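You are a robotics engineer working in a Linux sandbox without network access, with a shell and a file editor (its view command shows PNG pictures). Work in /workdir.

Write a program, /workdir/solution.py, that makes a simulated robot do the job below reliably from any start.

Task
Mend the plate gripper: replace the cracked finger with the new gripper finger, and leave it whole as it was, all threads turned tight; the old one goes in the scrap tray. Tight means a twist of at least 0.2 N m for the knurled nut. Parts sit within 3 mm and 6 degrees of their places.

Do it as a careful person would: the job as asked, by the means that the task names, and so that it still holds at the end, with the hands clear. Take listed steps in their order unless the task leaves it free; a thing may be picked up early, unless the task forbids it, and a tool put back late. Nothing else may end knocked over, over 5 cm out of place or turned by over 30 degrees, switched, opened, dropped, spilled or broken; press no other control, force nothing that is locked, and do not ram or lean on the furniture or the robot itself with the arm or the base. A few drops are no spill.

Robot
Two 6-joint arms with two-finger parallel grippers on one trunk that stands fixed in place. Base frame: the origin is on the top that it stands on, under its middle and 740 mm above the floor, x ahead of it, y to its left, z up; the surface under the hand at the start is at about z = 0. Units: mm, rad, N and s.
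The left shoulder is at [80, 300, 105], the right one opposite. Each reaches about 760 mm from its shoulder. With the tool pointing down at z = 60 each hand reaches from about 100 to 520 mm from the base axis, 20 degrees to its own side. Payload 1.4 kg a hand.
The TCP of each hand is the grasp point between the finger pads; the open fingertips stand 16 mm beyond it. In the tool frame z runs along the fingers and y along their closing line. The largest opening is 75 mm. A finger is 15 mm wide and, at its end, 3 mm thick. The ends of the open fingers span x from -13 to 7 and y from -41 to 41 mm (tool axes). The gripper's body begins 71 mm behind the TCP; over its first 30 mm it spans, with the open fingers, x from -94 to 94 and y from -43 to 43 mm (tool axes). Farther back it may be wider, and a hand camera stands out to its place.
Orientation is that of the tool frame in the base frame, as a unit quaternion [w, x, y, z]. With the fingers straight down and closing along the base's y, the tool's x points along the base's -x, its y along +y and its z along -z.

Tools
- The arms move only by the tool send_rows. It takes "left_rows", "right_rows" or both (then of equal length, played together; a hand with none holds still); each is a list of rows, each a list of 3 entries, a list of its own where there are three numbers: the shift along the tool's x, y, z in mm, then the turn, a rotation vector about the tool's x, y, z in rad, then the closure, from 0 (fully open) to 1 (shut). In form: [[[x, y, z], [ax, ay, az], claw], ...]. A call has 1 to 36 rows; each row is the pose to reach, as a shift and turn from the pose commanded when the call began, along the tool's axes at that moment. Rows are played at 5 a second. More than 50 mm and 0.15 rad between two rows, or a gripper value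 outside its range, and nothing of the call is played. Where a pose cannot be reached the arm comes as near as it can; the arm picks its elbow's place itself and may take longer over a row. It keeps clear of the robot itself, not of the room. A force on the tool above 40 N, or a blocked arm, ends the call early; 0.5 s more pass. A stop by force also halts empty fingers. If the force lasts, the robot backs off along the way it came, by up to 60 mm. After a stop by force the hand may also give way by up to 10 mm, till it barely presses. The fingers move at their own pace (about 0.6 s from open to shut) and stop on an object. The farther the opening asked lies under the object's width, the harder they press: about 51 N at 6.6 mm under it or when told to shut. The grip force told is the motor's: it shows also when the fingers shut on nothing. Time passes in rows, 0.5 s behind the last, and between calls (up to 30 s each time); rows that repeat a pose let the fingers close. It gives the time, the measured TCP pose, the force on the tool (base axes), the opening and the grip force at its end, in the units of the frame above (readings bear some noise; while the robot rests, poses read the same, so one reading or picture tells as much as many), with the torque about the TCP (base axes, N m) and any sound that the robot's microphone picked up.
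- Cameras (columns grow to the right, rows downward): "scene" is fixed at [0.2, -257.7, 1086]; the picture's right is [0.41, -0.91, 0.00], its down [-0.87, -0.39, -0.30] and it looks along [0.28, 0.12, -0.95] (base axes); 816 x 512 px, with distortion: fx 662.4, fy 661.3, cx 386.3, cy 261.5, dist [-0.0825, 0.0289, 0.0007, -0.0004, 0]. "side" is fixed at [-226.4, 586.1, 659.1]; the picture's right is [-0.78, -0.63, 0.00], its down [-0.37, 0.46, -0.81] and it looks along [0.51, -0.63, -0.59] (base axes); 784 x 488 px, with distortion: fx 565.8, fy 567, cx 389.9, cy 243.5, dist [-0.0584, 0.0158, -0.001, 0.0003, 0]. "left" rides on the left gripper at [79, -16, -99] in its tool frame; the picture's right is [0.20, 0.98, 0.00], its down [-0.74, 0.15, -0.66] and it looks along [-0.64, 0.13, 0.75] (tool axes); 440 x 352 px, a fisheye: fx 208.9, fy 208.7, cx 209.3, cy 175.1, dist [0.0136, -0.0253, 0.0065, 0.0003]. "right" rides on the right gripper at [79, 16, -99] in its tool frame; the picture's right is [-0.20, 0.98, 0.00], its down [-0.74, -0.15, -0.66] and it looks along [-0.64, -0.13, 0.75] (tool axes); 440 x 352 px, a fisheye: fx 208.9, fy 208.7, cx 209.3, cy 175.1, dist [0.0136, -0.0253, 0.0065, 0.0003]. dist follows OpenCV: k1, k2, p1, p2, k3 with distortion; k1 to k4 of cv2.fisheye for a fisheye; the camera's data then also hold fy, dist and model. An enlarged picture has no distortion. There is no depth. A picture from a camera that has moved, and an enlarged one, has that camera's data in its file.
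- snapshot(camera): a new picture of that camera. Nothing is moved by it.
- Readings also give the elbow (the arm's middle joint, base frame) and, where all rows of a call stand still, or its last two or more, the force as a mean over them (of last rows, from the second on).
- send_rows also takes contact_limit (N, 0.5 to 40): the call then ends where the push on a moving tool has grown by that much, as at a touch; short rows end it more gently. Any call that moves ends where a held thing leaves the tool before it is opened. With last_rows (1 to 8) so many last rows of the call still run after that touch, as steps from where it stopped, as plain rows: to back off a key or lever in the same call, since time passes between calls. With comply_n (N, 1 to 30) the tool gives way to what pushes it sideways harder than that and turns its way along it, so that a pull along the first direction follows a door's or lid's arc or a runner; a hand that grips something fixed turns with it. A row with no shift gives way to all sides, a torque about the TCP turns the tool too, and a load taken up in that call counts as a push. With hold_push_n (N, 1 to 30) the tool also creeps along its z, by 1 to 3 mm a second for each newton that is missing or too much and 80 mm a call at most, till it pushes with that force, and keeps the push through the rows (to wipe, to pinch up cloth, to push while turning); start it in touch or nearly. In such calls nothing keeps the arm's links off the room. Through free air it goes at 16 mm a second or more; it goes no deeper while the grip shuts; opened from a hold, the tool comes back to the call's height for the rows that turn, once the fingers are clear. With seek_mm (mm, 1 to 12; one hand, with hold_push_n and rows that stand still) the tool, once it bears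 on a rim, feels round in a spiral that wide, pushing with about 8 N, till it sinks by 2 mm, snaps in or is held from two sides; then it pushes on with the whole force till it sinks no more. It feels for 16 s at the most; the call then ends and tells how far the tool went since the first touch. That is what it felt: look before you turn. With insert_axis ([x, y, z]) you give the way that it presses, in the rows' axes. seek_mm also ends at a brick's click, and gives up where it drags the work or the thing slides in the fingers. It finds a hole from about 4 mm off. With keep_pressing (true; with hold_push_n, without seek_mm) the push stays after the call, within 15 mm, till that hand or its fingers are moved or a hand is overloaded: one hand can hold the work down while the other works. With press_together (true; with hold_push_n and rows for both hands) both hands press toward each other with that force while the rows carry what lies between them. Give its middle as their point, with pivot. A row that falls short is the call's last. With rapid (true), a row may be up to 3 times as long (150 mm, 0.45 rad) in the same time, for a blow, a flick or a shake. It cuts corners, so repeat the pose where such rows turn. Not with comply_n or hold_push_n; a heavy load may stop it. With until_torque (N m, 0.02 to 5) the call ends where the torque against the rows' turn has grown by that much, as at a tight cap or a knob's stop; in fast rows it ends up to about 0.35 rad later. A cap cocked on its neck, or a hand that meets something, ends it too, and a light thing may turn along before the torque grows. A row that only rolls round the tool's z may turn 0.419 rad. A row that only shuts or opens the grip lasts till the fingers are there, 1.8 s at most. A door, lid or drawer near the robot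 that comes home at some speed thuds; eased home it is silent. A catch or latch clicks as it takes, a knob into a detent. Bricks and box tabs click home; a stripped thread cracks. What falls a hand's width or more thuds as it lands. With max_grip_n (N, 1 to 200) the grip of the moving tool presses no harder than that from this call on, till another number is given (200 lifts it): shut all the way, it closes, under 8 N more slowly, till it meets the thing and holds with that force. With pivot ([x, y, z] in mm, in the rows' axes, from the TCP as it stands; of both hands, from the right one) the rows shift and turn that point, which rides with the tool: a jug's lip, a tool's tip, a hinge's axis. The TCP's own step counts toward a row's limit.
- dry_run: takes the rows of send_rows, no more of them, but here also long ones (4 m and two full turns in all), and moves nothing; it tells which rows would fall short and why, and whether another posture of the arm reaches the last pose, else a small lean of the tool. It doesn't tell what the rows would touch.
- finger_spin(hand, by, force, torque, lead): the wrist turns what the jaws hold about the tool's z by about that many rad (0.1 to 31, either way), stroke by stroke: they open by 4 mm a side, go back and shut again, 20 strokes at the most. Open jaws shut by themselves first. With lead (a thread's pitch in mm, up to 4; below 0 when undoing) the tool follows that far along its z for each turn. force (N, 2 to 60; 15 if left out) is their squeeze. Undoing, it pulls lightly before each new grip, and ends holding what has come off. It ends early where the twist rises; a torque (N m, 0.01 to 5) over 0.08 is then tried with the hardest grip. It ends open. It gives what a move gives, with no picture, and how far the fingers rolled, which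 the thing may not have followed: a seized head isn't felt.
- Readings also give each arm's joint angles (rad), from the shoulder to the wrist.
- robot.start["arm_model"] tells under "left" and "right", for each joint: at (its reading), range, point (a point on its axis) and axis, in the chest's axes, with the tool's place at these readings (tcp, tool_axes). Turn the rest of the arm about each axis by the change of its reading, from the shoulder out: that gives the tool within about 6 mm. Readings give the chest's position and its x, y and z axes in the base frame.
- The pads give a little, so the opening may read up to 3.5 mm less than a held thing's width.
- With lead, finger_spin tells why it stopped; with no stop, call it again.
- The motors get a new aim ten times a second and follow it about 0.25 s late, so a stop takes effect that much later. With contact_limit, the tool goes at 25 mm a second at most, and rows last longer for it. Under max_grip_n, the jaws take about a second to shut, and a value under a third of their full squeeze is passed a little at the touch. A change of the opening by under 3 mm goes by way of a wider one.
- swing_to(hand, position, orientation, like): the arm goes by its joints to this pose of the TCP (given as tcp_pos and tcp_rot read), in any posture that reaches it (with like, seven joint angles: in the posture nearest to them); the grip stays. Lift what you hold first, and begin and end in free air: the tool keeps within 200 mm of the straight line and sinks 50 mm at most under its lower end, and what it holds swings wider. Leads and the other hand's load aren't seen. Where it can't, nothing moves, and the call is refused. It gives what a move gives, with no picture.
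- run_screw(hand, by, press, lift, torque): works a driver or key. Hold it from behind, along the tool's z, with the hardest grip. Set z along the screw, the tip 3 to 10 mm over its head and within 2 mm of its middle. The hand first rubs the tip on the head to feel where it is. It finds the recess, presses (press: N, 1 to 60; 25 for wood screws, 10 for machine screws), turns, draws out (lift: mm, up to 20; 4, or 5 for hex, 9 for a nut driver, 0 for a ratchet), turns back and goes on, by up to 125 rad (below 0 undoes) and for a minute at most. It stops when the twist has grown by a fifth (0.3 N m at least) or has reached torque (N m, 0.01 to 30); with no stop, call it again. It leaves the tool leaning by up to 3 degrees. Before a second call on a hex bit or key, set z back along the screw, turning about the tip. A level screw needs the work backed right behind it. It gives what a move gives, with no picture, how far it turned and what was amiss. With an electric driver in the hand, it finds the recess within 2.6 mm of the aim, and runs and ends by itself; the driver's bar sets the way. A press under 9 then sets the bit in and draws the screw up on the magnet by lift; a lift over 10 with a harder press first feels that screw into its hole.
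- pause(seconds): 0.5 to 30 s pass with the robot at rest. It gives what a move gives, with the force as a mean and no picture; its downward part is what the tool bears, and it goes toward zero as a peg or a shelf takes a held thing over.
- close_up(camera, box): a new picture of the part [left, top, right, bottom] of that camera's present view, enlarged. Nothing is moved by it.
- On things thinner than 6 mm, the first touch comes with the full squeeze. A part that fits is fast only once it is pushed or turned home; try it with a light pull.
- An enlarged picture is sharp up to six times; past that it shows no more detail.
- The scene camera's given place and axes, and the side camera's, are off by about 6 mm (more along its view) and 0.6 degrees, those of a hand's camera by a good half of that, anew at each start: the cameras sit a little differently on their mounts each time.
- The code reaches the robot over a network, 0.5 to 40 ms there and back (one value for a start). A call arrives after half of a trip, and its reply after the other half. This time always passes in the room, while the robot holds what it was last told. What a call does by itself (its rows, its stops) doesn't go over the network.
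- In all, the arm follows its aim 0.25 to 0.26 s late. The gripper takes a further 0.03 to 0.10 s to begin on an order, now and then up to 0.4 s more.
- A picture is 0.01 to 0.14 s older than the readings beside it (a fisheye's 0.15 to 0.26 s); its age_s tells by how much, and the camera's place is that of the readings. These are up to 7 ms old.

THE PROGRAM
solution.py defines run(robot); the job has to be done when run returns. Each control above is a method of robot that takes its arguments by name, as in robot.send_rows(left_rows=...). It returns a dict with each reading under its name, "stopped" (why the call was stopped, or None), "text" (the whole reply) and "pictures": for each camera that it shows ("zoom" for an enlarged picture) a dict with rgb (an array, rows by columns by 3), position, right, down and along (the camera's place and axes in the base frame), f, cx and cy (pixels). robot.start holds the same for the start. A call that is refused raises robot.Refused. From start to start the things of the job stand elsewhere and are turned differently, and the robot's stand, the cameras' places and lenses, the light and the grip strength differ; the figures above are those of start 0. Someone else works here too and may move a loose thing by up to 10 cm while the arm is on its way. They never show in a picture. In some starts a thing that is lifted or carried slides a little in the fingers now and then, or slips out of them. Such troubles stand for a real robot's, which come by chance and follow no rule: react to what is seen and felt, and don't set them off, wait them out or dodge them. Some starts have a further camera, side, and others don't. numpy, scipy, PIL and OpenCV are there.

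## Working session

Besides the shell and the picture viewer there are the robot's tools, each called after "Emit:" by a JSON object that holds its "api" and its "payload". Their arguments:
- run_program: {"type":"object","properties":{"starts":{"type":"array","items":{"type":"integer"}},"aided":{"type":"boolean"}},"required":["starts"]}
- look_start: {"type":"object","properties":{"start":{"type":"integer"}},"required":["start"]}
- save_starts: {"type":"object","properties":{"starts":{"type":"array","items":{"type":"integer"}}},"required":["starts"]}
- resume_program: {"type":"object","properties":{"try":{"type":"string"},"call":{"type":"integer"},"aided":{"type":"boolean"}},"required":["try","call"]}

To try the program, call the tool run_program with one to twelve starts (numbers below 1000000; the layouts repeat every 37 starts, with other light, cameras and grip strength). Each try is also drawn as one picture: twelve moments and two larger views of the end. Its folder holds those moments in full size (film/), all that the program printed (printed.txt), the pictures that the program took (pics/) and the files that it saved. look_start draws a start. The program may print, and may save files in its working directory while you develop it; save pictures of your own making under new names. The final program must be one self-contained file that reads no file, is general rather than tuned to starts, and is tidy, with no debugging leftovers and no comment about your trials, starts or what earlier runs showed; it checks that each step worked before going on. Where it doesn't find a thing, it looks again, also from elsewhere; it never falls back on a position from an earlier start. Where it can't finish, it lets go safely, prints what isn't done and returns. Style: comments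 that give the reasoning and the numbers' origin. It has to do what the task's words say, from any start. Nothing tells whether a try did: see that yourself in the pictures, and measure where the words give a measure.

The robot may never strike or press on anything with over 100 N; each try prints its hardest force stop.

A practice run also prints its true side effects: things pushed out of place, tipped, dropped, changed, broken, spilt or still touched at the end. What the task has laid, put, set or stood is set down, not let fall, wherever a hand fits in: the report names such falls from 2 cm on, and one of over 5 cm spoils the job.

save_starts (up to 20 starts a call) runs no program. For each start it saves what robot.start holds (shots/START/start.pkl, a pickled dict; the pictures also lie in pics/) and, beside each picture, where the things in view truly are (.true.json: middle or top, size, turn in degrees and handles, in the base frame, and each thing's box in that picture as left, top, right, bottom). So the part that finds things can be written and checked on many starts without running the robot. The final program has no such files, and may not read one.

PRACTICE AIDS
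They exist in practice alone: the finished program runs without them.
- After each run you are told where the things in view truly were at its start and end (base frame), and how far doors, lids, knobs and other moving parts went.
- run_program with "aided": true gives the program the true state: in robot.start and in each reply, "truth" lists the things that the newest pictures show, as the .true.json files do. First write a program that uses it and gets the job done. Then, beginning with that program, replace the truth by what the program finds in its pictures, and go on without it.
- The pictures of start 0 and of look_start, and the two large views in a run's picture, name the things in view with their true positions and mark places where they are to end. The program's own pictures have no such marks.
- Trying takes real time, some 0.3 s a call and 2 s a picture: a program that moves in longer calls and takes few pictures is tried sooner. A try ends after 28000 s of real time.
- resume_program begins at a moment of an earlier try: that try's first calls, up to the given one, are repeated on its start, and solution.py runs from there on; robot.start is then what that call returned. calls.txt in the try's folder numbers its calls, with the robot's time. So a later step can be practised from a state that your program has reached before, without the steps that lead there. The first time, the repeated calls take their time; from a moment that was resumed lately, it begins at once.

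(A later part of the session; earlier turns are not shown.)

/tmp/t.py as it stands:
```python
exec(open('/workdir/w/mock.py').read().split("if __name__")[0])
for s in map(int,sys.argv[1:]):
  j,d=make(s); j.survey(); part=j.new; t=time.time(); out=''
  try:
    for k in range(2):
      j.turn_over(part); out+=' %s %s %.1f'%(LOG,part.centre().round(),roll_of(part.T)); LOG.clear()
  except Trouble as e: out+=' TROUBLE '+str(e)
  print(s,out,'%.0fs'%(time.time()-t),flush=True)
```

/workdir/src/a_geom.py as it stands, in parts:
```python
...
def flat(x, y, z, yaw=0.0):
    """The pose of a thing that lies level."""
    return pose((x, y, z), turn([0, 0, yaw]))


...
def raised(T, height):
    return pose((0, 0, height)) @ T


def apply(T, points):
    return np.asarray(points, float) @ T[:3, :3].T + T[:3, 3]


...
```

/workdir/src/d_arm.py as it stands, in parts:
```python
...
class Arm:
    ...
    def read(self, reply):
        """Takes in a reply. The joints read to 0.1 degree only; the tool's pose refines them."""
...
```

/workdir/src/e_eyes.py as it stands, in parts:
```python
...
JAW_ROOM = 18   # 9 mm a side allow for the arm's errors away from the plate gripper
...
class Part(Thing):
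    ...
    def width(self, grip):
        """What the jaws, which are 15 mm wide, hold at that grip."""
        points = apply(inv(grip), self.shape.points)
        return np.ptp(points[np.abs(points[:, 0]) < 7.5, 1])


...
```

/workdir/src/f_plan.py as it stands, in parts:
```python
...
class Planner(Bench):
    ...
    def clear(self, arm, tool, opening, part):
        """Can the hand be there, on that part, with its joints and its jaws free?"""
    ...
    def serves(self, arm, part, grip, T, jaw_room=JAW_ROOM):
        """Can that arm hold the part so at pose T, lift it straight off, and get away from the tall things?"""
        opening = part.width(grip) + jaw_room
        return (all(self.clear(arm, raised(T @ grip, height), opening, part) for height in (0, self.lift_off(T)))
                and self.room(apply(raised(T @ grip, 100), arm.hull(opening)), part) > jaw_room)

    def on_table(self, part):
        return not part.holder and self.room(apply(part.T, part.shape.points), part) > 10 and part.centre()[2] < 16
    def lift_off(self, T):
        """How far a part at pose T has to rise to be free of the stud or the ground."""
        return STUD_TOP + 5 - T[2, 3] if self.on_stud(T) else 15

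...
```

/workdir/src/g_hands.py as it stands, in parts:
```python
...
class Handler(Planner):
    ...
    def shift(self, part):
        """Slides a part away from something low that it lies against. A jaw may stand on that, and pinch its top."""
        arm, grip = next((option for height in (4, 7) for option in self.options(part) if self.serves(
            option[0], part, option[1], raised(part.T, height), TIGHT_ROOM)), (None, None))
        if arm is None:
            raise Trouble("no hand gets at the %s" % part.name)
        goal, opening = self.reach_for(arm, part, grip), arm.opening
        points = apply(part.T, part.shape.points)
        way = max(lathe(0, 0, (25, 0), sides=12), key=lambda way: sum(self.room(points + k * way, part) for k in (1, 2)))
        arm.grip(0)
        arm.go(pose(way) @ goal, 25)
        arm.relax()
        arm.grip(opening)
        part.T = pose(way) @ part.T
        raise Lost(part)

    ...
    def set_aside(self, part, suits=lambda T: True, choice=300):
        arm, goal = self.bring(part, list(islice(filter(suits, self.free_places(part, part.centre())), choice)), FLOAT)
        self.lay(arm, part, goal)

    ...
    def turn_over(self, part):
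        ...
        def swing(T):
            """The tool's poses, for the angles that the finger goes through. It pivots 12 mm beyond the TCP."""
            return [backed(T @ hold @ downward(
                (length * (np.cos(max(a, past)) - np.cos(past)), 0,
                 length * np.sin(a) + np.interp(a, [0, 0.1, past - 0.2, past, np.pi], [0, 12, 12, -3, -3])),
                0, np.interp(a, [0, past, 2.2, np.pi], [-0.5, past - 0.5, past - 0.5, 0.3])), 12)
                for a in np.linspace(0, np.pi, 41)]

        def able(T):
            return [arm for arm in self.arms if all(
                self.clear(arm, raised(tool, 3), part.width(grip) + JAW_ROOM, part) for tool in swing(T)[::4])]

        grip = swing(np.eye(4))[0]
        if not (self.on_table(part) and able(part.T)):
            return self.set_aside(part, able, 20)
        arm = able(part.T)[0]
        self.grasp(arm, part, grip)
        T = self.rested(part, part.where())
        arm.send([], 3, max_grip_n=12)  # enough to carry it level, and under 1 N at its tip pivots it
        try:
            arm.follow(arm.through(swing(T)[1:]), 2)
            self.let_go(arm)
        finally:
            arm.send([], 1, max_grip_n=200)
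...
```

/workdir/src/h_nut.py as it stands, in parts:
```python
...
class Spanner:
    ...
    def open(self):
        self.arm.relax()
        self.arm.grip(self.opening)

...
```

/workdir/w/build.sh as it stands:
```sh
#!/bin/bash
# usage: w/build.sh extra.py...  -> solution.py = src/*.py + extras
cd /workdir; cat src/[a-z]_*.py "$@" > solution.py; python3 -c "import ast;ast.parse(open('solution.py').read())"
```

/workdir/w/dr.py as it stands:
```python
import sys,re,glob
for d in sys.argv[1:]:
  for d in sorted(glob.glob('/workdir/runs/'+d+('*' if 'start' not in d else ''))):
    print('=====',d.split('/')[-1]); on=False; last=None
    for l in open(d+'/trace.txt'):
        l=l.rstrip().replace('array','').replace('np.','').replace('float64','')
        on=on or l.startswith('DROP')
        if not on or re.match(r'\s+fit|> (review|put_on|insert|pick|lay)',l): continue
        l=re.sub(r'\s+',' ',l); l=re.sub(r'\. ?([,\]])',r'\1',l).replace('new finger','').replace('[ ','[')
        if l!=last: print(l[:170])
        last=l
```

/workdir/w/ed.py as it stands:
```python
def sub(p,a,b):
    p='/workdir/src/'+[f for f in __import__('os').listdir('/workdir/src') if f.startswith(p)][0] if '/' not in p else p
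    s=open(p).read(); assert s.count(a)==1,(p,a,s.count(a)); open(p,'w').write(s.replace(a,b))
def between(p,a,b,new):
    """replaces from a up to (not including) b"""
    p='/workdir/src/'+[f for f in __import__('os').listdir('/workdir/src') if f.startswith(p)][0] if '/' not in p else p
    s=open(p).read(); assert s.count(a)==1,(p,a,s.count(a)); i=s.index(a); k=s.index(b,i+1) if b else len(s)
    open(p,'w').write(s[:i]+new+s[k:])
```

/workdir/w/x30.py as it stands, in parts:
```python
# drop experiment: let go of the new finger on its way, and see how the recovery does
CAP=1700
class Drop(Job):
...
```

```bash
cd /workdir; for s in 4 28 2; do echo == $s; grep -v "^   fit\|^> \(pick\|lay\|review\)\|^ *File\|^    \|^Trace" runs/037_start$s/trace.txt | sed 's/array//g; s/  */ /g' | cut -c1-170; done
```

```text
== 4
> survey t=0
> turn_over new finger t=28.5
> set_aside new finger 20.00 t=28.5
 plan new finger 10.00: ('right', 'final', ([ 323., -482., 0.]), -87, 'grip', ([-57.5, -2. , 8.4, 0. , 3.1, 0. ]))
laid believed [ 317. -417. 6.] 0 true ([307.0, -415.0, 6.0], -177.0, 0) t 94.7
> turn_over new finger t=94.7
> set_aside new finger 20.00 t=94.7
 plan new finger 10.00: ('right', 'final', ([ 323., -482., 0.]), -87, 'grip', ([-57.5, -2. , 16.2, 0. , 3.1, 0. ]))
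turn believed [ 318. -420. 6.] 0 true ([310.0, -417.0, 6.0], -177.0, 0) t 139.9
> turn_over new finger t=139.9
> set_aside new finger 20.00 t=139.9
 plan new finger 10.00: ('right', 'final', ([ 323., -502., 0.]), -87, 'grip', ([-57.5, -2. , 16.2, 0. , 3.1, 0. ]))
turn believed [ 318. -439. 6.] 0 true ([309.0, -436.0, 6.0], -177.0, 0) t 185.6
> turn_over new finger t=185.6
> set_aside new finger 20.00 t=185.6
 plan new finger 10.00: ('right', 'final', ([ 323., -502., 0.]), -87, 'grip', ([-57.5, -2. , 16.2, 0. , 3.1, 0. ]))
turn believed [ 317. -439. 6.] 0 true ([308.0, -437.0, 6.0], -177.0, 0) t 226.6
> turn_over new finger t=226.6
!! Lost ['new finger'] in turn_over expect t 259.6
 find_part new finger : (True, (([ 314., -465., 5.]), ([-124., -129., 3.])), ([306.0, -465.0, 6.0], -178.0, 180))
turn believed [ 314. -465. 5.] -178 true ([306.0, -465.0, 6.0], -178.0, 180) t 265.8
> turn_over new finger t=265.8
> set_aside new finger 20.00 t=265.8
!! Trouble ['no hand gets at the new finger'] in plan plan t 265.8
<run_path>.Trouble: no hand gets at the new finger

t 265.8
calls 138 cpu 156
== 28
> survey t=0
> turn_over new finger t=34.5
> set_aside new finger 20.00 t=34.5
 plan new finger 10.00: ('left', 'final', ([374., 430., 0.]), -29, 'grip', ([-57.5, -2. , 8.4, 0. , 3.1, 0. ]))
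laid believed [319. 458. 5.] 0 true ([323.0, 456.0, 6.0], -120.0, 0) t 112.6
> turn_over new finger t=112.6
turn believed [335. 449. 5.] -180 true ([346.0, 445.0, 6.0], -120.0, 180) t 145.8
> turn_over new finger t=145.8
> set_aside new finger 20.00 t=145.8
 plan new finger 10.00: ('left', 'relay', ([320., 542., 11.]), 90, 'grip', ([-88. , -1.5, -5.5, 0. , 0.5, 0. ]))
 plan new finger 10.00: ('left', 'final', ([374., 429., 11.]), -30, 'grip', ([-57.5, -2. , -5.5, -0. , 0. , -3.1]))
turn believed [316. 459. 5.] 180 true ([321.0, 458.0, 6.0], 59.0, 180) t 249.9
> turn_over new finger t=249.9
turn believed [336. 443. 4.] 0 true ([341.0, 442.0, 6.0], 59.0, 0) t 282.8
> turn_over new finger t=282.8
> set_aside new finger 20.00 t=282.8
!! Trouble ['no hand gets at the new finger'] in plan plan t 282.8
<run_path>.Trouble: no hand gets at the new finger

t 282.8
calls 145 cpu 127
== 2
> survey t=0
> turn_over new finger t=45.4
> set_aside new finger 20.00 t=45.4
 plan new finger 10.00: ('right', 'final', ([ 366., -281., 0.]), -41, 'grip', ([-57.5, -2. , 8.4, 0. , 3.1, 0. ]))
laid believed [ 317. -242. 4.] 0 true ([308.0, -231.0, 6.0], -132.0, 0) t 109.9
> turn_over new finger t=109.9
> set_aside new finger 20.00 t=109.9
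!! Trouble ['no hand gets at the new finger'] in plan plan t 109.9
<run_path>.Trouble: no hand gets at the new finger

t 109.9
calls 43 cpu 91
```

```bash
cd /workdir; python3 - <<'EOF'
exec(open('/workdir/w/ed.py').read())
sub('f_','''        opening = part.width(grip) + jaw_room
        return (all(self.clear(arm, raised(T @ grip, height), opening, part) for height in (0, self.lift_off(T)))
''','''        opening = part.width(grip) + jaw_room
        # The jaws' tips may touch what the part lies on, and a hand may have seen it a little below the table.
        least = 2.5 - min(apply(T, part.shape.corners)[:, 2].min(), 0)
        return (all(self.clear(arm, raised(T @ grip, height), opening, part) for height in (least, self.lift_off(T)))
''')
sub('g_','''            return self.set_aside(part, able, 20)
''','''            errors = [flat(x, y, 0, x * y / 1500) for x in (10, -10) for y in (10, -10)]  # in laying it down
            return self.set_aside(part, lambda T: all(able(T @ error) for error in errors), 20)
''')
sub('g_','for height in (4, 7) for option','for height in (2, 5) for option')
sub('g_','''self.clear(arm, raised(tool, 3), part.width(grip) + JAW_ROOM, part) for tool in swing(T)[::4])]''','''self.clear(arm, raised(tool, 5), part.width(grip) + JAW_ROOM, part) for tool in swing(T)[::4])]''')
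sub('/workdir/w/x30.py','CAP=1700','CAP=1200')
EOF
echo 28 4 21 3 1 2 6 22 | xargs -P2 -n4 python3 /tmp/t.py;  w/build.sh w/x30.py w/devhook.py w/trace.py
```

```text
28  ['new>l'] [220. 480.   5.] 0.0 [] [227. 480.   5.] 3.1 68s
1  ['new>r'] [ 280. -400.    5.] 0.0 [] [ 286. -397.    5.] 3.1 136s
4  ['new>r'] [ 240. -460.    5.] 0.0 [] [ 247. -460.    5.] -3.1 107s
2  ['new>r'] [ 300. -280.    5.] 0.0 [] [ 305. -285.    5.] -3.1 119s
21  ['new>r'] [ 280. -400.    5.] 0.0 [] [ 282. -407.    5.] -3.1 128s
6  ['new>r'] [ 280. -400.    5.] 0.0 [] [ 286. -397.    5.] 3.1 122s
22  ['new>r'] [ 260. -460.    5.] 0.0 [] [ 260. -467.    5.] 3.1 93s
3  ['new>l(relay)p0.5', 'new>rs'] [ 300. -300.    5.] 0.0 [] [ 305. -305.    5.] 3.1 170s
```

Emit:
{"api": "run_program", "payload": {"starts": [2,4,21,6,22,11], "aided": true}}

```text
start 2: the program ran to its end; ended at 1225 s after 630 calls; force stops 1, the hardest at 40 N; side effects: none; picture: runs/038_start2/film.png
truly, at the start (base frame, mm): gripper finger middle [257.0, 108.0, 42.0], turned 90.0 degrees; finger clamp middle [307.0, 108.0, 52.0], turned -90.0 degrees; gripper finger middle [241.0, -104.0, 23.0], turned -102.0 degrees; finger clamp middle [307.0, -8.0, 52.0], turned -90.0 degrees; knurled nut middle [318.0, 108.0, 65.0], turned -90.0 degrees; knurled nut middle [318.0, -8.0, 65.0], turned -90.0 degrees; cracked finger middle [257.0, -8.0, 42.0], turned -90.0 degrees; scrap top [298.0, 275.0, 4.0], turned -107.0 degrees; scrap tray middle [298.0, 275.0, 15.0], turned -107.0 degrees; leaflet middle [595.0, -216.0, 133.0], turned -96.0 degrees; spares rest middle [242.0, -104.0, 9.0], turned -102.0 degrees
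truly, at the end (base frame, mm): gripper finger middle [257.0, 108.0, 42.0], turned 90.0 degrees; finger clamp middle [307.0, 108.0, 52.0], turned -90.0 degrees; gripper finger middle [315.0, -224.0, 6.0], turned -131.0 degrees; finger clamp middle [393.0, -155.0, 5.0], turned -61.0 degrees; knurled nut middle [318.0, 108.0, 65.0], turned -90.0 degrees; knurled nut middle [376.0, -89.0, 9.0], turned -148.0 degrees; cracked finger middle [292.0, 273.0, 10.0], turned -106.0 degrees; scrap top [296.0, 269.0, 4.0], turned -107.0 degrees; scrap tray middle [296.0, 269.0, 15.0], turned -107.0 degrees
DEV TIME CAP

start 4: the program ran to its end; ended at 1200 s after 651 calls; force stops 1, the hardest at 40 N; side effects: none; picture: runs/038_start4/film.png
truly, at the start (base frame, mm): gripper finger middle [257.0, 8.0, 42.0], turned 90.0 degrees; finger clamp middle [307.0, 8.0, 52.0], turned -90.0 degrees; gripper finger middle [196.0, -202.0, 23.0], turned -117.0 degrees; finger clamp middle [307.0, -108.0, 52.0], turned -90.0 degrees; knurled nut middle [318.0, 8.0, 65.0], turned -90.0 degrees; knurled nut middle [318.0, -108.0, 65.0], turned -90.0 degrees; cracked finger middle [257.0, -108.0, 42.0], turned -90.0 degrees; scrap top [217.0, 131.0, 4.0], turned -81.0 degrees; leaflet middle [555.0, -344.0, 133.0], turned -78.0 degrees; spares rest middle [197.0, -203.0, 9.0], turned -117.0 degrees; scrap tray middle [217.0, 131.0, 15.0], turned -81.0 degrees
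truly, at the end (base frame, mm): gripper finger middle [257.0, 8.0, 42.0], turned 90.0 degrees; finger clamp middle [307.0, 8.0, 52.0], turned -90.0 degrees; gripper finger middle [266.0, -380.0, 6.0], turned 28.0 degrees; finger clamp middle [315.0, -260.0, 5.0], turned -35.0 degrees; knurled nut middle [318.0, 8.0, 65.0], turned -90.0 degrees; knurled nut middle [351.0, -199.0, 9.0], turned -57.0 degrees; cracked finger middle [215.0, 134.0, 10.0], turned -82.0 degrees; scrap top [216.0, 138.0, 4.0], turned -81.0 degrees; spares rest middle [197.0, -203.0, 9.0], turned -117.0 degrees; leaflet middle [555.0, -344.0, 133.0], turned -78.0 degrees; scrap tray middle [216.0, 138.0, 15.0], turned -81.0 degrees
DEV TIME CAP

start 21: the program ran to its end; ended at 1261 s after 680 calls; force stops 0; side effects: none; picture: runs/038_start21/film.png
truly, at the start (base frame, mm): gripper finger middle [157.0, -42.0, 42.0], turned 90.0 degrees; finger clamp middle [207.0, -42.0, 52.0], turned -90.0 degrees; gripper finger middle [312.0, -261.0, 23.0], turned -103.0 degrees; finger clamp middle [207.0, -158.0, 52.0], turned -90.0 degrees; knurled nut middle [218.0, -42.0, 65.0], turned -90.0 degrees; knurled nut middle [218.0, -158.0, 65.0], turned -90.0 degrees; cracked finger middle [157.0, -158.0, 42.0], turned -90.0 degrees; scrap top [191.0, 141.0, 4.0], turned -60.0 degrees; leaflet middle [529.0, -362.0, 133.0], turned -92.0 degrees; spares rest middle [314.0, -261.0, 9.0], turned -103.0 degrees; scrap tray middle [191.0, 141.0, 15.0], turned -60.0 degrees
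truly, at the end (base frame, mm): gripper finger middle [157.0, -42.0, 42.0], turned 90.0 degrees; finger clamp middle [207.0, -42.0, 52.0], turned -90.0 degrees; gripper finger middle [292.0, -309.0, 20.0], turned 52.0 degrees; finger clamp middle [331.0, -357.0, 5.0], turned -80.0 degrees; knurled nut middle [218.0, -42.0, 65.0], turned -90.0 degrees; knurled nut middle [263.0, 47.0, 9.0], turned -20.0 degrees; cracked finger middle [198.0, 140.0, 10.0], turned -59.0 degrees; scrap top [198.0, 135.0, 4.0], turned -59.0 degrees; spares rest middle [314.0, -262.0, 9.0], turned -103.0 degrees; scrap tray middle [198.0, 135.0, 15.0], turned -59.0 degrees; leaflet middle [529.0, -362.0, 133.0], turned -92.0 degrees
DEV TIME CAP

start 6: the program ran to its end; ended at 1223 s after 633 calls; force stops 1, the hardest at 40 N; side effects: none; picture: runs/038_start6/film.png
truly, at the start (base frame, mm): gripper finger middle [257.0, 8.0, 42.0], turned 90.0 degrees; finger clamp middle [307.0, 8.0, 52.0], turned -90.0 degrees; gripper finger middle [388.0, -216.0, 23.0], turned -97.0 degrees; finger clamp middle [307.0, -108.0, 52.0], turned -90.0 degrees; knurled nut middle [318.0, 8.0, 65.0], turned -90.0 degrees; knurled nut middle [318.0, -108.0, 65.0], turned -90.0 degrees; cracked finger middle [257.0, -108.0, 42.0], turned -90.0 degrees; scrap top [305.0, 167.0, 4.0], turned -107.0 degrees; spares rest middle [390.0, -216.0, 9.0], turned -97.0 degrees; scrap tray middle [305.0, 167.0, 15.0], turned -107.0 degrees; leaflet middle [600.0, -250.0, 133.0], turned -85.0 degrees
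truly, at the end (base frame, mm): gripper finger middle [257.0, 8.0, 42.0], turned 90.0 degrees; finger clamp middle [307.0, 8.0, 52.0], turned -90.0 degrees; gripper finger middle [340.0, -353.0, 6.0], turned 99.0 degrees; finger clamp middle [403.0, -293.0, 5.0], turned -89.0 degrees; knurled nut middle [318.0, 8.0, 65.0], turned -90.0 degrees; knurled nut middle [318.0, -248.0, 9.0], turned -110.0 degrees; cracked finger middle [304.0, 174.0, 10.0], turned -107.0 degrees; scrap top [308.0, 174.0, 4.0], turned -107.0 degrees; scrap tray middle [308.0, 174.0, 15.0], turned -107.0 degrees; spares rest middle [390.0, -214.0, 9.0], turned -98.0 degrees
DEV TIME CAP

start 22: the program ran to its end; ended at 1327 s after 391 calls; force stops 0; side effects: none; picture: runs/038_start22/film.png
truly, at the start (base frame, mm): gripper finger middle [207.0, 8.0, 42.0], turned 90.0 degrees; finger clamp middle [257.0, 8.0, 52.0], turned -90.0 degrees; gripper finger middle [275.0, -216.0, 23.0], turned -90.0 degrees; finger clamp middle [257.0, -108.0, 52.0], turned -90.0 degrees; knurled nut middle [268.0, 8.0, 65.0], turned -90.0 degrees; knurled nut middle [268.0, -108.0, 65.0], turned -90.0 degrees; cracked finger middle [207.0, -108.0, 42.0], turned -90.0 degrees; scrap top [242.0, 148.0, 4.0], turned -76.0 degrees; leaflet middle [528.0, -241.0, 133.0], turned -102.0 degrees; spares rest middle [276.0, -216.0, 9.0], turned -90.0 degrees; scrap tray middle [242.0, 148.0, 15.0], turned -76.0 degrees
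truly, at the end (base frame, mm): gripper finger middle [207.0, 8.0, 42.0], turned 90.0 degrees; finger clamp middle [257.0, 8.0, 52.0], turned -90.0 degrees; gripper finger middle [266.0, -231.0, 23.0], turned 108.0 degrees; finger clamp middle [304.0, -384.0, 5.0], turned -91.0 degrees; knurled nut middle [268.0, 8.0, 65.0], turned -90.0 degrees; knurled nut middle [323.0, -307.0, 9.0], turned -98.0 degrees; cracked finger middle [240.0, 147.0, 10.0], turned -75.0 degrees; scrap top [243.0, 141.0, 4.0], turned -76.0 degrees; spares rest middle [276.0, -216.0, 9.0], turned -90.0 degrees; scrap tray middle [243.0, 141.0, 15.0], turned -76.0 degrees
DEV TIME CAP

start 11: the program ran to its end; ended at 1200 s after 598 calls; force stops 0; side effects: pg finger1 is still touched; picture: runs/038_start11/film.png
truly, at the start (base frame, mm): gripper finger middle [207.0, 108.0, 42.0], turned 90.0 degrees; finger clamp middle [257.0, 108.0, 52.0], turned -90.0 degrees; gripper finger middle [114.0, -94.0, 23.0], turned -94.0 degrees; finger clamp middle [257.0, -8.0, 52.0], turned -90.0 degrees; knurled nut middle [268.0, 108.0, 65.0], turned -90.0 degrees; knurled nut middle [268.0, -8.0, 65.0], turned -90.0 degrees; cracked finger middle [207.0, -8.0, 42.0], turned -90.0 degrees; scrap top [265.0, 225.0, 4.0], turned -92.0 degrees; leaflet middle [531.0, -111.0, 133.0], turned -103.0 degrees; scrap tray middle [265.0, 225.0, 15.0], turned -92.0 degrees; spares rest middle [116.0, -95.0, 9.0], turned -94.0 degrees
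truly, at the end (base frame, mm): gripper finger middle [207.0, 108.0, 42.0], turned 90.0 degrees; finger clamp middle [257.0, 108.0, 52.0], turned -90.0 degrees; gripper finger middle [259.0, -455.0, 19.0], turned 8.0 degrees; finger clamp middle [344.0, -88.0, 5.0], turned -89.0 degrees; knurled nut middle [268.0, 108.0, 65.0], turned -90.0 degrees; knurled nut middle [261.0, -88.0, 9.0], turned 66.0 degrees; cracked finger middle [264.0, 224.0, 10.0], turned -91.0 degrees; scrap top [264.0, 217.0, 4.0], turned -92.0 degrees; scrap tray middle [264.0, 217.0, 15.0], turned -92.0 degrees; spares rest middle [114.0, -94.0, 9.0], turned -94.0 degrees; leaflet middle [531.0, -111.0, 133.0], turned -103.0 degrees
DEV TIME CAP
```

```bash
cd /workdir && ls && wc -l src/*.py && ls runs | tail -8 && python3 w/dr.py 038 | head -150
```

```text
pics
runs
shots
solution.py
src
start0
w
  106 src/a_geom.py
  283 src/b_vision.py
  147 src/c_models.py
  228 src/d_arm.py
  366 src/e_eyes.py
  203 src/f_plan.py
  200 src/g_hands.py
  143 src/h_nut.py
  137 src/i_job.py
 1813 total
037_start28
037_start4
038_start11
038_start2
038_start21
038_start22
038_start4
038_start6
===== 038_start11
DROP from [113. -100. 79] roll 2 t 367.0
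!! Lost [''] in put_on send t 369.9
 find_part  : (True, (([111, -92, 25]), ([10, -0, 8])), ([118.0, -81.0, 23.0], -83.0, 0))
 plan  0.00: ('right', 'final', ([262, -19, 37]), 0, 'grip', ([-57.5, -1.5, 8.3, -0, 3.1, -0.3]))
DROP from [119. -91. 57] roll 24 t 425.5
!! Lost [''] in put_on send t 428.2
 find_part  : (True, (([125, -118, 10]), ([2, 1, 68])), ([131.0, -106.0, 11.0], -23.0, 1))
 plan  0.00: ('right', 'final', ([262, -19, 37]), 0, 'grip', ([-70, -2, 16.2, -0, -2.9, -0]))
DROP from [142. -86. 109] roll 42 t 487.6
!! Lost [''] in put_on send t 490.3
 find_part  : (True, (([151, -63, 16]), ([96, 9, 12])), ([157.0, -51.0, 17.0], 90.0, 98))
> tip_over  t=497.4
 plan  10.00: ('right', 'final', ([335, -160, 7]), 73, 'grip', ([-88, 9.3, 5.4, -0, 2.2, -2.2]))
 plan  0.00: ('right', 'final', ([262, -19, 37]), 0, 'grip', ([-57.5, -2, 16.2, 0, 3.1, 0]))
DROP from [307. -204. 104] roll -30 t 584.1
 [305] ('send_rows', 585.5, ['heard: thud'])
!! Lost [''] in put_on send t 586.9
 find_part  : (True, (([300, -190, 5]), ([1, 1, 53])), ([306.0, -179.0, 6.0], -37.0, 0))
 plan  0.00: ('right', 'final', ([262, -19, 37]), 0, 'grip', ([-57.5, -2, 16.2, 0, 3.1, 0]))
DROP from [291. -167. 99] roll -39 t 644.4
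!! Lost [''] in put_on send t 647.3
 find_part  : (True, (([316, -175, 6]), ([-164, -73, 1])), ([322.0, -164.0, 6.0], 138.0, 180))
> turn_over  t=658.2
> set_aside  20.00 t=658.2
 plan  10.00: ('right', 'relay', ([299, -279, 11]), -72, 'grip', ([-57.5, -2, -5.5, -0, 0, -3.1]))
 plan  10.00: ('left', 'final', ([320, 427, 11]), -12, 'grip', ([-57.5, -2, -5.5, -0.8, 0, -3]))
> turn_over  t=803.1
 plan  0.00: ('left', 'relay', ([261, -161, 0]), 108, 'grip', ([-57.5, -2, 16.2, -3, 0, 0.8]))
 plan  0.00: ('right', 'final', ([262, -19, 37]), 0, 'grip', ([-57.5, -2, 16.2, 0, 3.1, 0]))
DROP from [281. -227. 46] roll 17 t 947.5
!! Lost [''] in put_on send t 950.6
 find_part  : (True, (([277, -221, 5]), ([2, 2, 104])), ([282.0, -210.0, 6.0], 14.0, 0))
 plan  0.00: ('right', 'final', ([262, -19, 37]), 0, 'grip', ([-57.5, -2, 16.2, 0, 3.1, 0]))
DROP from [281. -223. 93] roll -21 t 1017.2
!! Lost [''] in put_on send t 1019.9
 find_part  : (True, (([249, -223, 5]), ([-117, -136, 2])), ([255.0, -212.0, 6.0], -171.0, 180))
> turn_over  t=1031.3
> set_aside  20.00 t=1031.3
 plan  10.00: ('right', 'final', ([270, -501, 11]), -81, 'grip', ([-57.5, -2, -5.5, -0, 0, -3.1]))
> turn_over  t=1128.3
!! Lost [''] in turn_over expect t 1159.5
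 find_part  : (True, (([258, -465, 5]), ([1, 2, 98])), ([262.0, -454.0, 6.0], 8.0, 0))
 plan  0.00: ('right', 'final', ([262, -19, 37]), 0, 'grip', ([-70, -2, 16.2, 3.1, -0, 0.4]))
DEV TIME CAP
t 1200.1
calls 598 cpu 526
===== 038_start2
DROP from [247. -114. 94] roll 19 t 437.5
!! Lost [''] in put_on send t 440.4
 find_part  : (True, (([238, -58, 12]), ([-90, 1, -2])), ([233.0, -50.0, 12.0], 177.0, 90))
> tip_over  t=447.2
 plan  10.00: ('right', 'final', ([382, -246, 7]), -2, 'grip', ([-57.5, -12.8, 5.4, 0, 2.2, 2.2]))
 plan  0.00: ('right', 'final', ([322, -15, 37]), 1, 'grip', ([-57.5, -2, 16.2, 0, 3.1, 0]))
DROP from [324. -198. 97] roll 34 t 537.0
!! Lost [''] in put_on send t 539.7
 find_part  : (True, (([330, -201, 5]), ([3, -1, -4])), ([324.0, -193.0, 6.0], -94.0, 0))
 plan  0.00: ('right', 'final', ([322, -15, 37]), 1, 'grip', ([-57.5, -2, 16.2, 0, 3.1, 0]))
DROP from [334. -201. 62] roll 33 t 594.2
!! Lost [''] in put_on send t 596.8
 find_part  : (True, (([331, -220, 11]), ([88, -5, -2])), ([326.0, -212.0, 11.0], -5.0, 90))
> tip_over  t=603.6
 plan  10.00: ('right', 'final', ([395, -231, 7]), 25, 'grip', ([-57.5, 8.8, 5.4, -0, 2.2, -2.2]))
 plan  0.00: ('right', 'final', ([322, -15, 37]), 1, 'grip', ([-57.5, -2, 16.2, 0, 3.1, 0]))
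DROP from [322. -138. 97] roll 27 t 681.9
 [383] ('send_rows', 683.7, ['heard: thud'])
!! Lost [''] in put_on send t 685.0
 find_part  : (True, (([333, -92, 9]), ([164, -74, -4])), ([329.0, -85.0, 9.0], 41.0, 177))
> turn_over  t=692.1
> set_aside  20.00 t=692.1
 plan  10.00: ('right', 'final', ([319, -220, 11]), -18, 'grip', ([-57.5, -2, -5.5, -0, 0, -3.1]))
> turn_over  t=770.9
 [439] ('send_rows', 798.3, ['stops so far: 1, the hardest at 40 N', 'stopped in row 6 (right hand): the force on the tool passed its limit at 40 N (the readings are from
 [440] ('swing_to', 799.0, ['stops so far: 1, the hardest at 40 N'])
 [441] ('send_rows', 799.8, ['stops so far: 1, the hardest at 40 N'])
 [442] ('send_rows', 801.1, ['stops so far: 1, the hardest at 40 N'])
 [443] ('send_rows', 801.8, ['stops so far: 1, the hardest at 40 N'])
 [444] ('send_rows', 803.4, ['stops so far: 1, the hardest at 40 N'])
 [445] ('pause', 804.4, ['stops so far: 1, the hardest at 40 N'])
 plan  0.00: ('right', 'final', ([322, -15, 37]), 1, 'grip', ([-88, -1.5, 16.2, 3, -0, 0.8]))
 [448] ('send_rows', 807.3, ['stops so far: 1, the hardest at 40 N'])
 [449] ('send_rows', 811.7, ['stops so far: 1, the hardest at 40 N'])
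 [450] ('pause', 812.7, ['stops so far: 1, the hardest at 40 N'])
 [453] ('send_rows', 814.3, ['stops so far: 1, the hardest at 40 N'])
 [454] ('pause', 815.3, ['stops so far: 1, the hardest at 40 N'])
 [457] ('send_rows', 816.8, ['stops so far: 1, the hardest at 40 N'])
 [458] ('send_rows', 818.4, ['stops so far: 1, the hardest at 40 N'])
 [459] ('send_rows', 819.5, ['stops so far: 1, the hardest at 40 N'])
 [460] ('send_rows', 820.7, ['stops so far: 1, the hardest at 40 N'])
 [461] ('send_rows', 822.0, ['stops so far: 1, the hardest at 40 N'])
 [462] ('send_rows', 823.7, ['stops so far: 1, the hardest at 40 N'])
 [463] ('pause', 824.8, ['stops so far: 1, the hardest at 40 N'])
 [466] ('send_rows', 828.3, ['stops so far: 1, the hardest at 40 N', 'stopped in row 12 (right hand): the held thing left the tool; the commanded pose is now the measured
 [467] ('swing_to', 829.0, ['stops so far: 1, the hardest at 40 N'])
!! Lost [''] in put_on send t 829.0
 [468] ('send_rows', 830.8, ['stops so far: 1, the hardest at 40 N'])
 [469] ('send_rows', 835.5, ['stops so far: 1, the hardest at 40 N'])
 find_part  : (True, (([313, -266, 11]), ([-9, -24, 129])), ([307.0, -261.0, 6.0], 40.0, 0))
 plan  0.00: ('right', 'final', ([322, -15, 37]), 1, 'grip', ([-57.5, -3, 8.2, 0.1, -2.9, -0.5]))
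 [483] ('send_rows', 872.5, ['stops so far: 1, the hardest at 40 N'])
 [484] ('send_rows', 880.3, ['stops so far: 1, the hardest at 40 N'])
 [485] ('send_rows', 882.7, ['stops so far: 1, the hardest at 40 N'])
 [486] ('pause', 883.7, ['stops so far: 1, the hardest at 40 N'])
 [489] ('send_rows', 886.4, ['stops so far: 1, the hardest at 40 N'])
 [490] ('pause', 887.4, ['stops so far: 1, the hardest at 40 N'])
 [493] ('send_rows', 889.3, ['stops so far: 1, the hardest at 40 N'])
 [494] ('send_rows', 890.8, ['stops so far: 1, the hardest at 40 N'])
!! Lost [''] in pick grasp t 890.8
 [495] ('send_rows', 892.6, ['stops so far: 1, the hardest at 40 N'])
 [496] ('send_rows', 900.6, ['stops so far: 1, the hardest at 40 N'])
 [497] ('send_rows', 902.9, ['stops so far: 1, the hardest at 40 N'])
 find_part  : (True, (([313, -266, 11]), ([-9, -24, 129])), ([307.0, -261.0, 6.0], 40.0, 0))
 plan  0.00: ('right', 'final', ([322, -15, 37]), 1, 'grip', ([-70, -3, 8.2, 0.1, -2.9, -0.5]))
 [508] ('send_rows', 923.2, ['stops so far: 1, the hardest at 40 N'])
 [509] ('send_rows', 931.2, ['stops so far: 1, the hardest at 40 N'])
 [510] ('send_rows', 933.6, ['stops so far: 1, the hardest at 40 N'])
 [511] ('pause', 934.6, ['stops so far: 1, the hardest at 40 N'])
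 [514] ('send_rows', 937.5, ['stops so far: 1, the hardest at 40 N'])
 [515] ('pause', 938.5, ['stops so far: 1, the hardest at 40 N'])
 [518] ('send_rows', 941.1, ['stops so far: 1, the hardest at 40 N'])
 [519] ('send_rows', 942.6, ['stops so far: 1, the hardest at 40 N'])
!! Lost [''] in pick grasp t 942.6
 [520] ('send_rows', 944.4, ['stops so far: 1, the hardest at 40 N'])
 [521] ('send_rows', 952.4, ['stops so far: 1, the hardest at 40 N'])
 [522] ('send_rows', 954.8, ['stops so far: 1, the hardest at 40 N'])
 find_part  : (True, (([313, -266, 11]), ([-9, -24, 129])), ([307.0, -261.0, 6.0], 40.0, 0))
> shift  t=954.8
 [533] ('send_rows', 975.2, ['stops so far: 1, the hardest at 40 N'])
 [534] ('send_rows', 979.5, ['stops so far: 1, the hardest at 40 N'])
 [535] ('pause', 980.5, ['stops so far: 1, the hardest at 40 N'])
 [537] ('send_rows', 983.0, ['stops so far: 1, the hardest at 40 N'])
 [538] ('pause', 984.0, ['stops so far: 1, the hardest at 40 N'])
 [540] ('send_rows', 985.8, ['stops so far: 1, the hardest at 40 N'])
 [541] ('send_rows', 987.4, ['stops so far: 1, the hardest at 40 N'])
 [542] ('send_rows', 988.8, ['stops so far: 1, the hardest at 40 N'])
 [543] ('send_rows', 991.2, ['stops so far: 1, the hardest at 40 N'])
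 [544] ('send_rows', 991.9, ['stops so far: 1, the hardest at 40 N'])
 [545] ('send_rows', 993.3, ['stops so far: 1, the hardest at 40 N'])
!! Lost [''] in shift shift t 993.3
 [546] ('send_rows', 995.1, ['stops so far: 1, the hardest at 40 N'])
 [547] ('send_rows', 999.5, ['stops so far: 1, the hardest at 40 N'])
 find_part  : (True, (([302, -266, 11]), ([-10, -23, 129])), ([295.0, -261.0, 6.0], 40.0, 0))
 plan  0.00: ('right', 'final', ([322, -15, 37]), 1, 'grip', ([-88, -1.5, 16.2, 3, -0, 0.8]))
 [558] ('send_rows', 1027.5, ['stops so far: 1, the hardest at 40 N'])
 [559] ('send_rows', 1031.5, ['stops so far: 1, the hardest at 40 N'])
 [560] ('pause', 1032.5, ['stops so far: 1, the hardest at 40 N'])
 [562] ('send_rows', 1034.7, ['stops so far: 1, the hardest at 40 N'])
 [563] ('pause', 1035.7, ['stops so far: 1, the hardest at 40 N'])
 [565] ('send_rows', 1038.0, ['stops so far: 1, the hardest at 40 N'])
 [566] ('send_rows', 1039.6, ['stops so far: 1, the hardest at 40 N'])
```

```bash
cd /workdir && cat w/x30.py && cat w/dr.py && cat w/devhook.py && cat w/trace.py
```

```text
# drop experiment: let go of the new finger on its way, and see how the recovery does
CAP=1200
class Drop(Job):
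    def insert(self,arm,part,seat):
        if part is not self.new: return Job.insert(self,arm,part,seat)
        goal=raised(seat,STUD_TOP+14-seat[2,3])@inv(part.T)
        c=self.route(arm,goal) or self.route(arm,goal,3)
        path=[q for a,b in zip([arm.q]+c,c) for q in arm.between(a,b,24)]
        n=max(1,int(len(path)*RNG.uniform(0.05,0.6)))
        arm.follow(path[:n])
        for _ in range(6):
            T=raised(arm.tool(),RNG.uniform(0,25))@nudge([0,0,0,RNG.choice([-1,1])*RNG.uniform(0.3,0.75),0,0])
            pts=apply(T,arm.hull(40))
            if arm.joints(T,arm.q) is not None and min(self.room(pts),pts[:,2].min())>10:
                arm.go(T); break
        print('DROP from',part.centre().round(),'roll',round(np.degrees(roll_of(part.where()))),'t',self.robot.clock)
        arm.grip(arm.opening+25); arm.grip(0)
        print('still held?',arm.opening); return False
    def work(self):
        for _ in range(4):
            try: return Job.work(self)
            except Trouble as e: print('GAVE UP',e); return
def run(robot):
    global RNG
    RNG=np.random.default_rng(int(abs(robot.start['left_tcp_pos'][0]*1000+robot.start['right_tcp_pos'][2]*10))%100000)
    job=Drop(robot); job.work()
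import sys,re,glob
for d in sys.argv[1:]:
  for d in sorted(glob.glob('/workdir/runs/'+d+('*' if 'start' not in d else ''))):
    print('=====',d.split('/')[-1]); on=False; last=None
    for l in open(d+'/trace.txt'):
        l=l.rstrip().replace('array','').replace('np.','').replace('float64','')
        on=on or l.startswith('DROP')
        if not on or re.match(r'\s+fit|> (review|put_on|insert|pick|lay)',l): continue
        l=re.sub(r'\s+',' ',l); l=re.sub(r'\. ?([,\]])',r'\1',l).replace('new finger','').replace('[ ','[')
        if l!=last: print(l[:170])
        last=l

# ======== dev hooks (not part of the final program)
import pickle as _pk, time as _time, traceback as _tb, sys as _sys
np.set_printoptions(linewidth=200,suppress=True,precision=2)
_N=[0]; _LOG=[]; _QUIET=[False]; _TRUE={}; _B=[None]
def _overlay(fit,scale=1.5):
    ims=[];k=0
    for o in fit.outlines:
        im=cv2.resize(o.view.rgb[...,::-1],None,fx=scale,fy=scale,interpolation=cv2.INTER_CUBIC)
        for p,g in zip(o.view.pixels(apply(fit.T,o.points)),fit.good[k:k+len(o.points)]):
            cv2.circle(im,tuple(np.round(((p+.5)*scale-.5)*16).astype(int)),14,(0,255,0) if g else (255,0,255),-1,cv2.LINE_AA,4)
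        k+=len(o.points); ims.append(im)
    return ims[0]
def _show(fit,prior):
    _N[0]+=1
    if fit is None: print('   fit none'); return
    f=_sys._getframe(2); th=f.f_locals.get('thing'); d=twist(inv(prior)@fit.T) if prior is not None else np.zeros(6)
    print(f'   fit{_N[0]:03d} [{len(_LOG)-1}] {f.f_code.co_name} {th.name if th else ""} {fit.share:.2f}/{fit.count} d',d[:3].round(1),np.degrees(d[3:]).round(1))
    if fit.outlines and fit.count: cv2.imwrite(f'fit{_N[0]:03d}.jpg',_overlay(fit))
_fit0=Fit.__init__
def _fit(self,views,shape,T,prior,*a,**k):
    _fit0(self,views,shape,T,prior,*a,**k)
    if not _QUIET[0]: _show(self,prior)
Fit.__init__=_fit
_best0=best_fit
def best_fit(view,shape,guesses,*a,**k):
    _QUIET[0]=True
    try: fit=_best0(view,shape,guesses,*a,**k)
    finally: _QUIET[0]=False
    _show(fit,guesses[len(guesses)//2] if len(guesses)<16 else None); return fit
def last(): return _LOG[-1][2]
def tr(name):
    b=_B[0]; out=[]
    for t in _TRUE.get('all',[]):
        if name in t['name'] and 'centre' in t: out.append((t['centre'],t['yaw'],t.get('tilt')))
    return out
def dump(b,name):
    rb=b.robot; b.robot=None
    for a in b.arms: a.robot=None
    st=dict(arms=[{k:v for k,v in a.__dict__.items() if k not in('lens','load')} for a in b.arms],things=[(t.T,None if t.holder is None else t.holder.side) for t in b.things],start=rb.start,overhead=b.overhead,
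            extra={k:v for k,v in b.__dict__.items() if isinstance(v,(np.ndarray,float,int,tuple))})
    _pk.dump(st,open(name,'wb'))
    b.robot=rb
    for a in b.arms: a.robot=rb
    print('dumped',name,'at call',len(_LOG)-1+_B[1] if len(_B)>1 else len(_LOG)-1,'t',rb.clock)
def restore(robot,name,cls):
    d=_pk.load(open(name,'rb')); robot.start=d['start']; b=cls(robot); b.__dict__.update(d['extra'])
    for a,s in zip(b.arms,d['arms']): a.__dict__.update(s); a.robot=robot
    for t,(T,h) in zip(b.things,d['things']):
        t.T=T; t.holder=None if h is None else [a for a in b.arms if a.side==h][0]
        if h: t.holder.load=t
    return b
_init0=Bench.__init__
def _init(self,robot): _init0(self,robot); _B[0]=self
Bench.__init__=_init
_CAL=[]; _learn0=Arm.learn; _follow0=Arm.follow
def _learn(self,tool,noise):
    _CAL.append(('see',self.side,self.q.copy(),tool,noise,self.opening,None if self.load is None else self.load.name)); _learn0(self,tool,noise)
def _follow(self,path,*a,**k):
    try: return _follow0(self,path,*a,**k)
    finally: _CAL.append(('go',self.side,np.array(path),self.q.copy(),self.aim.copy()))
Arm.learn=_learn; Arm.follow=_follow
class _Rec:
    def __init__(s,robot): s._r=robot; s.start=robot.start; s.Refused=robot.Refused; _LOG.append(('start',{},robot.start)); s.clock=0; _TRUE['all']=robot.start.get('truth',[])
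    def __getattr__(s,n):
        def call(**k):
            try: r=getattr(s._r,n)(**k)
            except s.Refused as e:
                print('   REFUSED',n,e); _LOG.append((n,k,('refused',str(e)))); raise
            _LOG.append((n,k,r)); s.clock=r.get('clock',s.clock)
            if s.clock>globals().get('CAP',1500): print('DEV TIME CAP'); raise SystemExit
            if r.get('truth'): _TRUE['all']=r['truth']
            if n=='close_up' or n=='snapshot': r['_arms']=[(a.tool(),a.eye,a.opening) for a in _B[0].arms]; r['_things']=[(t.name,None if t.T is None else t.where()) for t in _B[0].things]
            if n not in('snapshot','close_up','dry_run'):
                extra=[l[:200] for l in r['text'].split('\n') if not l.startswith(('clock','left_','right_','chest','left joints','right joints'))]
                if extra or r['stopped']: print(f'   [{len(_LOG)-1}]','tq' if 'torque grew' in (r['stopped'] or '') else (n,s.clock,extra))
            return r
        return call
_run0=run
def run(robot):
    t=_time.process_time(); so=_sys.stdout; _sys.stdout=open('trace.txt','w')
    try: _run0(_Rec(robot))
    except SystemExit: pass
    except BaseException: print(_tb.format_exc()[-900:])
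    finally:
        _sys.stdout.close(); _sys.stdout=so; print(open('trace.txt').read().strip().split('\n')[-1][:90]); _sys.stdout=open('trace.txt','a')
        print('t',_B[0].robot.clock)
        _pk.dump(_CAL,open('cal.pkl','wb'))
        print('calls',len(_LOG)-1,'cpu %.0f'%(_time.process_time()-t))
        _pk.dump([(n,k,({a:b for a,b in r.items() if a!='pictures' or n!='send_rows'} if isinstance(r,dict) else r)) for n,k,r in _LOG],open('log.pkl','wb'))
        _sys.stdout.close(); _sys.stdout=so

# ======== dev trace
def _truth_pose(part):
    nm={'knurled nut':'knurled nut','other knurled nut':'knurled nut','clamp':'finger clamp','cracked finger':'cracked finger','new finger':'gripper finger'}.get(part.name,part.name)
    c=part.centre() if part.T is not None else np.array([250,0,0]); L=[t for t in _TRUE.get('all',[]) if t['name']==nm and 'centre' in t]
    if not L: return None
    t=min(L,key=lambda t:norm(np.array(t['centre'])-c)); return t['centre'],t['yaw'],t.get('tilt')
def _wrap(cls,name,after=None):
    f=getattr(cls,name)
    def g(self,*a,**k):
        d=' '.join(x.name if isinstance(x,Thing) else x.side if isinstance(x,Arm) else '%.2f'%x if isinstance(x,(int,float)) else '' for x in a)
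        if not after: print(f'> {name} {d} t={_B[0].robot.clock}')
        try: r=f(self,*a,**k)
        except (Lost,Trouble) as e:
            if not hasattr(e,'shown'): e.shown=1; print('!!',type(e).__name__,[getattr(x,'name',x) for x in e.args],'in',name,_tb.extract_tb(e.__traceback__)[-1].name,'t',_B[0].robot.clock)
            raise
        if after: print(f'  {name} {d}:',after(self,r,*a))
        return r
    setattr(cls,name,g)
for _n in 'survey undo_nut set_aside scrap put_on do_up_nut check_other_nut review pick lay insert tip_over turn_over shift stand_down'.split(): _wrap(Job,_n)
_wrap(Job,'plan',lambda s,r,*a:(r[0].side,'final' if r[3] else 'relay',r[2][:3,3].round(),round(np.degrees(heading(r[2]))),'grip',twist(r[1]).round(1)))
_wrap(Job,'lower',lambda s,r,arm,part,seat,*a:(r,'t',s.robot.clock,twist(inv(seat)@part.where()).round(2),_truth_pose(part)))
_wrap(Job,'seated',lambda s,r,part,*a:(r,twist(inv(s.seat(part))@part.where()).round(2),_truth_pose(part)))
_wrap(Job,'find_part',lambda s,r,part,*a:(r,r and (part.centre().round(),np.degrees(twist(part.T)[3:]).round()),_truth_pose(part)))
_wrap(Spanner,'widest_stroke',lambda s,r,*a:np.round(r,1))
_sw0=Spanner.swing
def _sw(s,end,*a,**k):
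    z=s.arm.height(); r=_sw0(s,end,*a,**k)
    if s.arm.claw>0.9: print('    swing to %.2f: yaw %.2f h %.1f dz %.1f M %.2f w %.1f'%(end,s.yaw(),s.nut.unscrewed,s.arm.height()-z,s.arm.torque,s.arm.opening))
    return r
Spanner.swing=_sw
_wrap(Spanner,'tighten',lambda s,r,*a:'%.2f h%.1f'%(r,s.nut.unscrewed))
_wrap(Job,'undone',lambda s,r:([a.error[6:].round(3) for a in s.arms],s.unit.T[:3,3].round(1),round(np.degrees(heading(s.unit.T)),1)))
```

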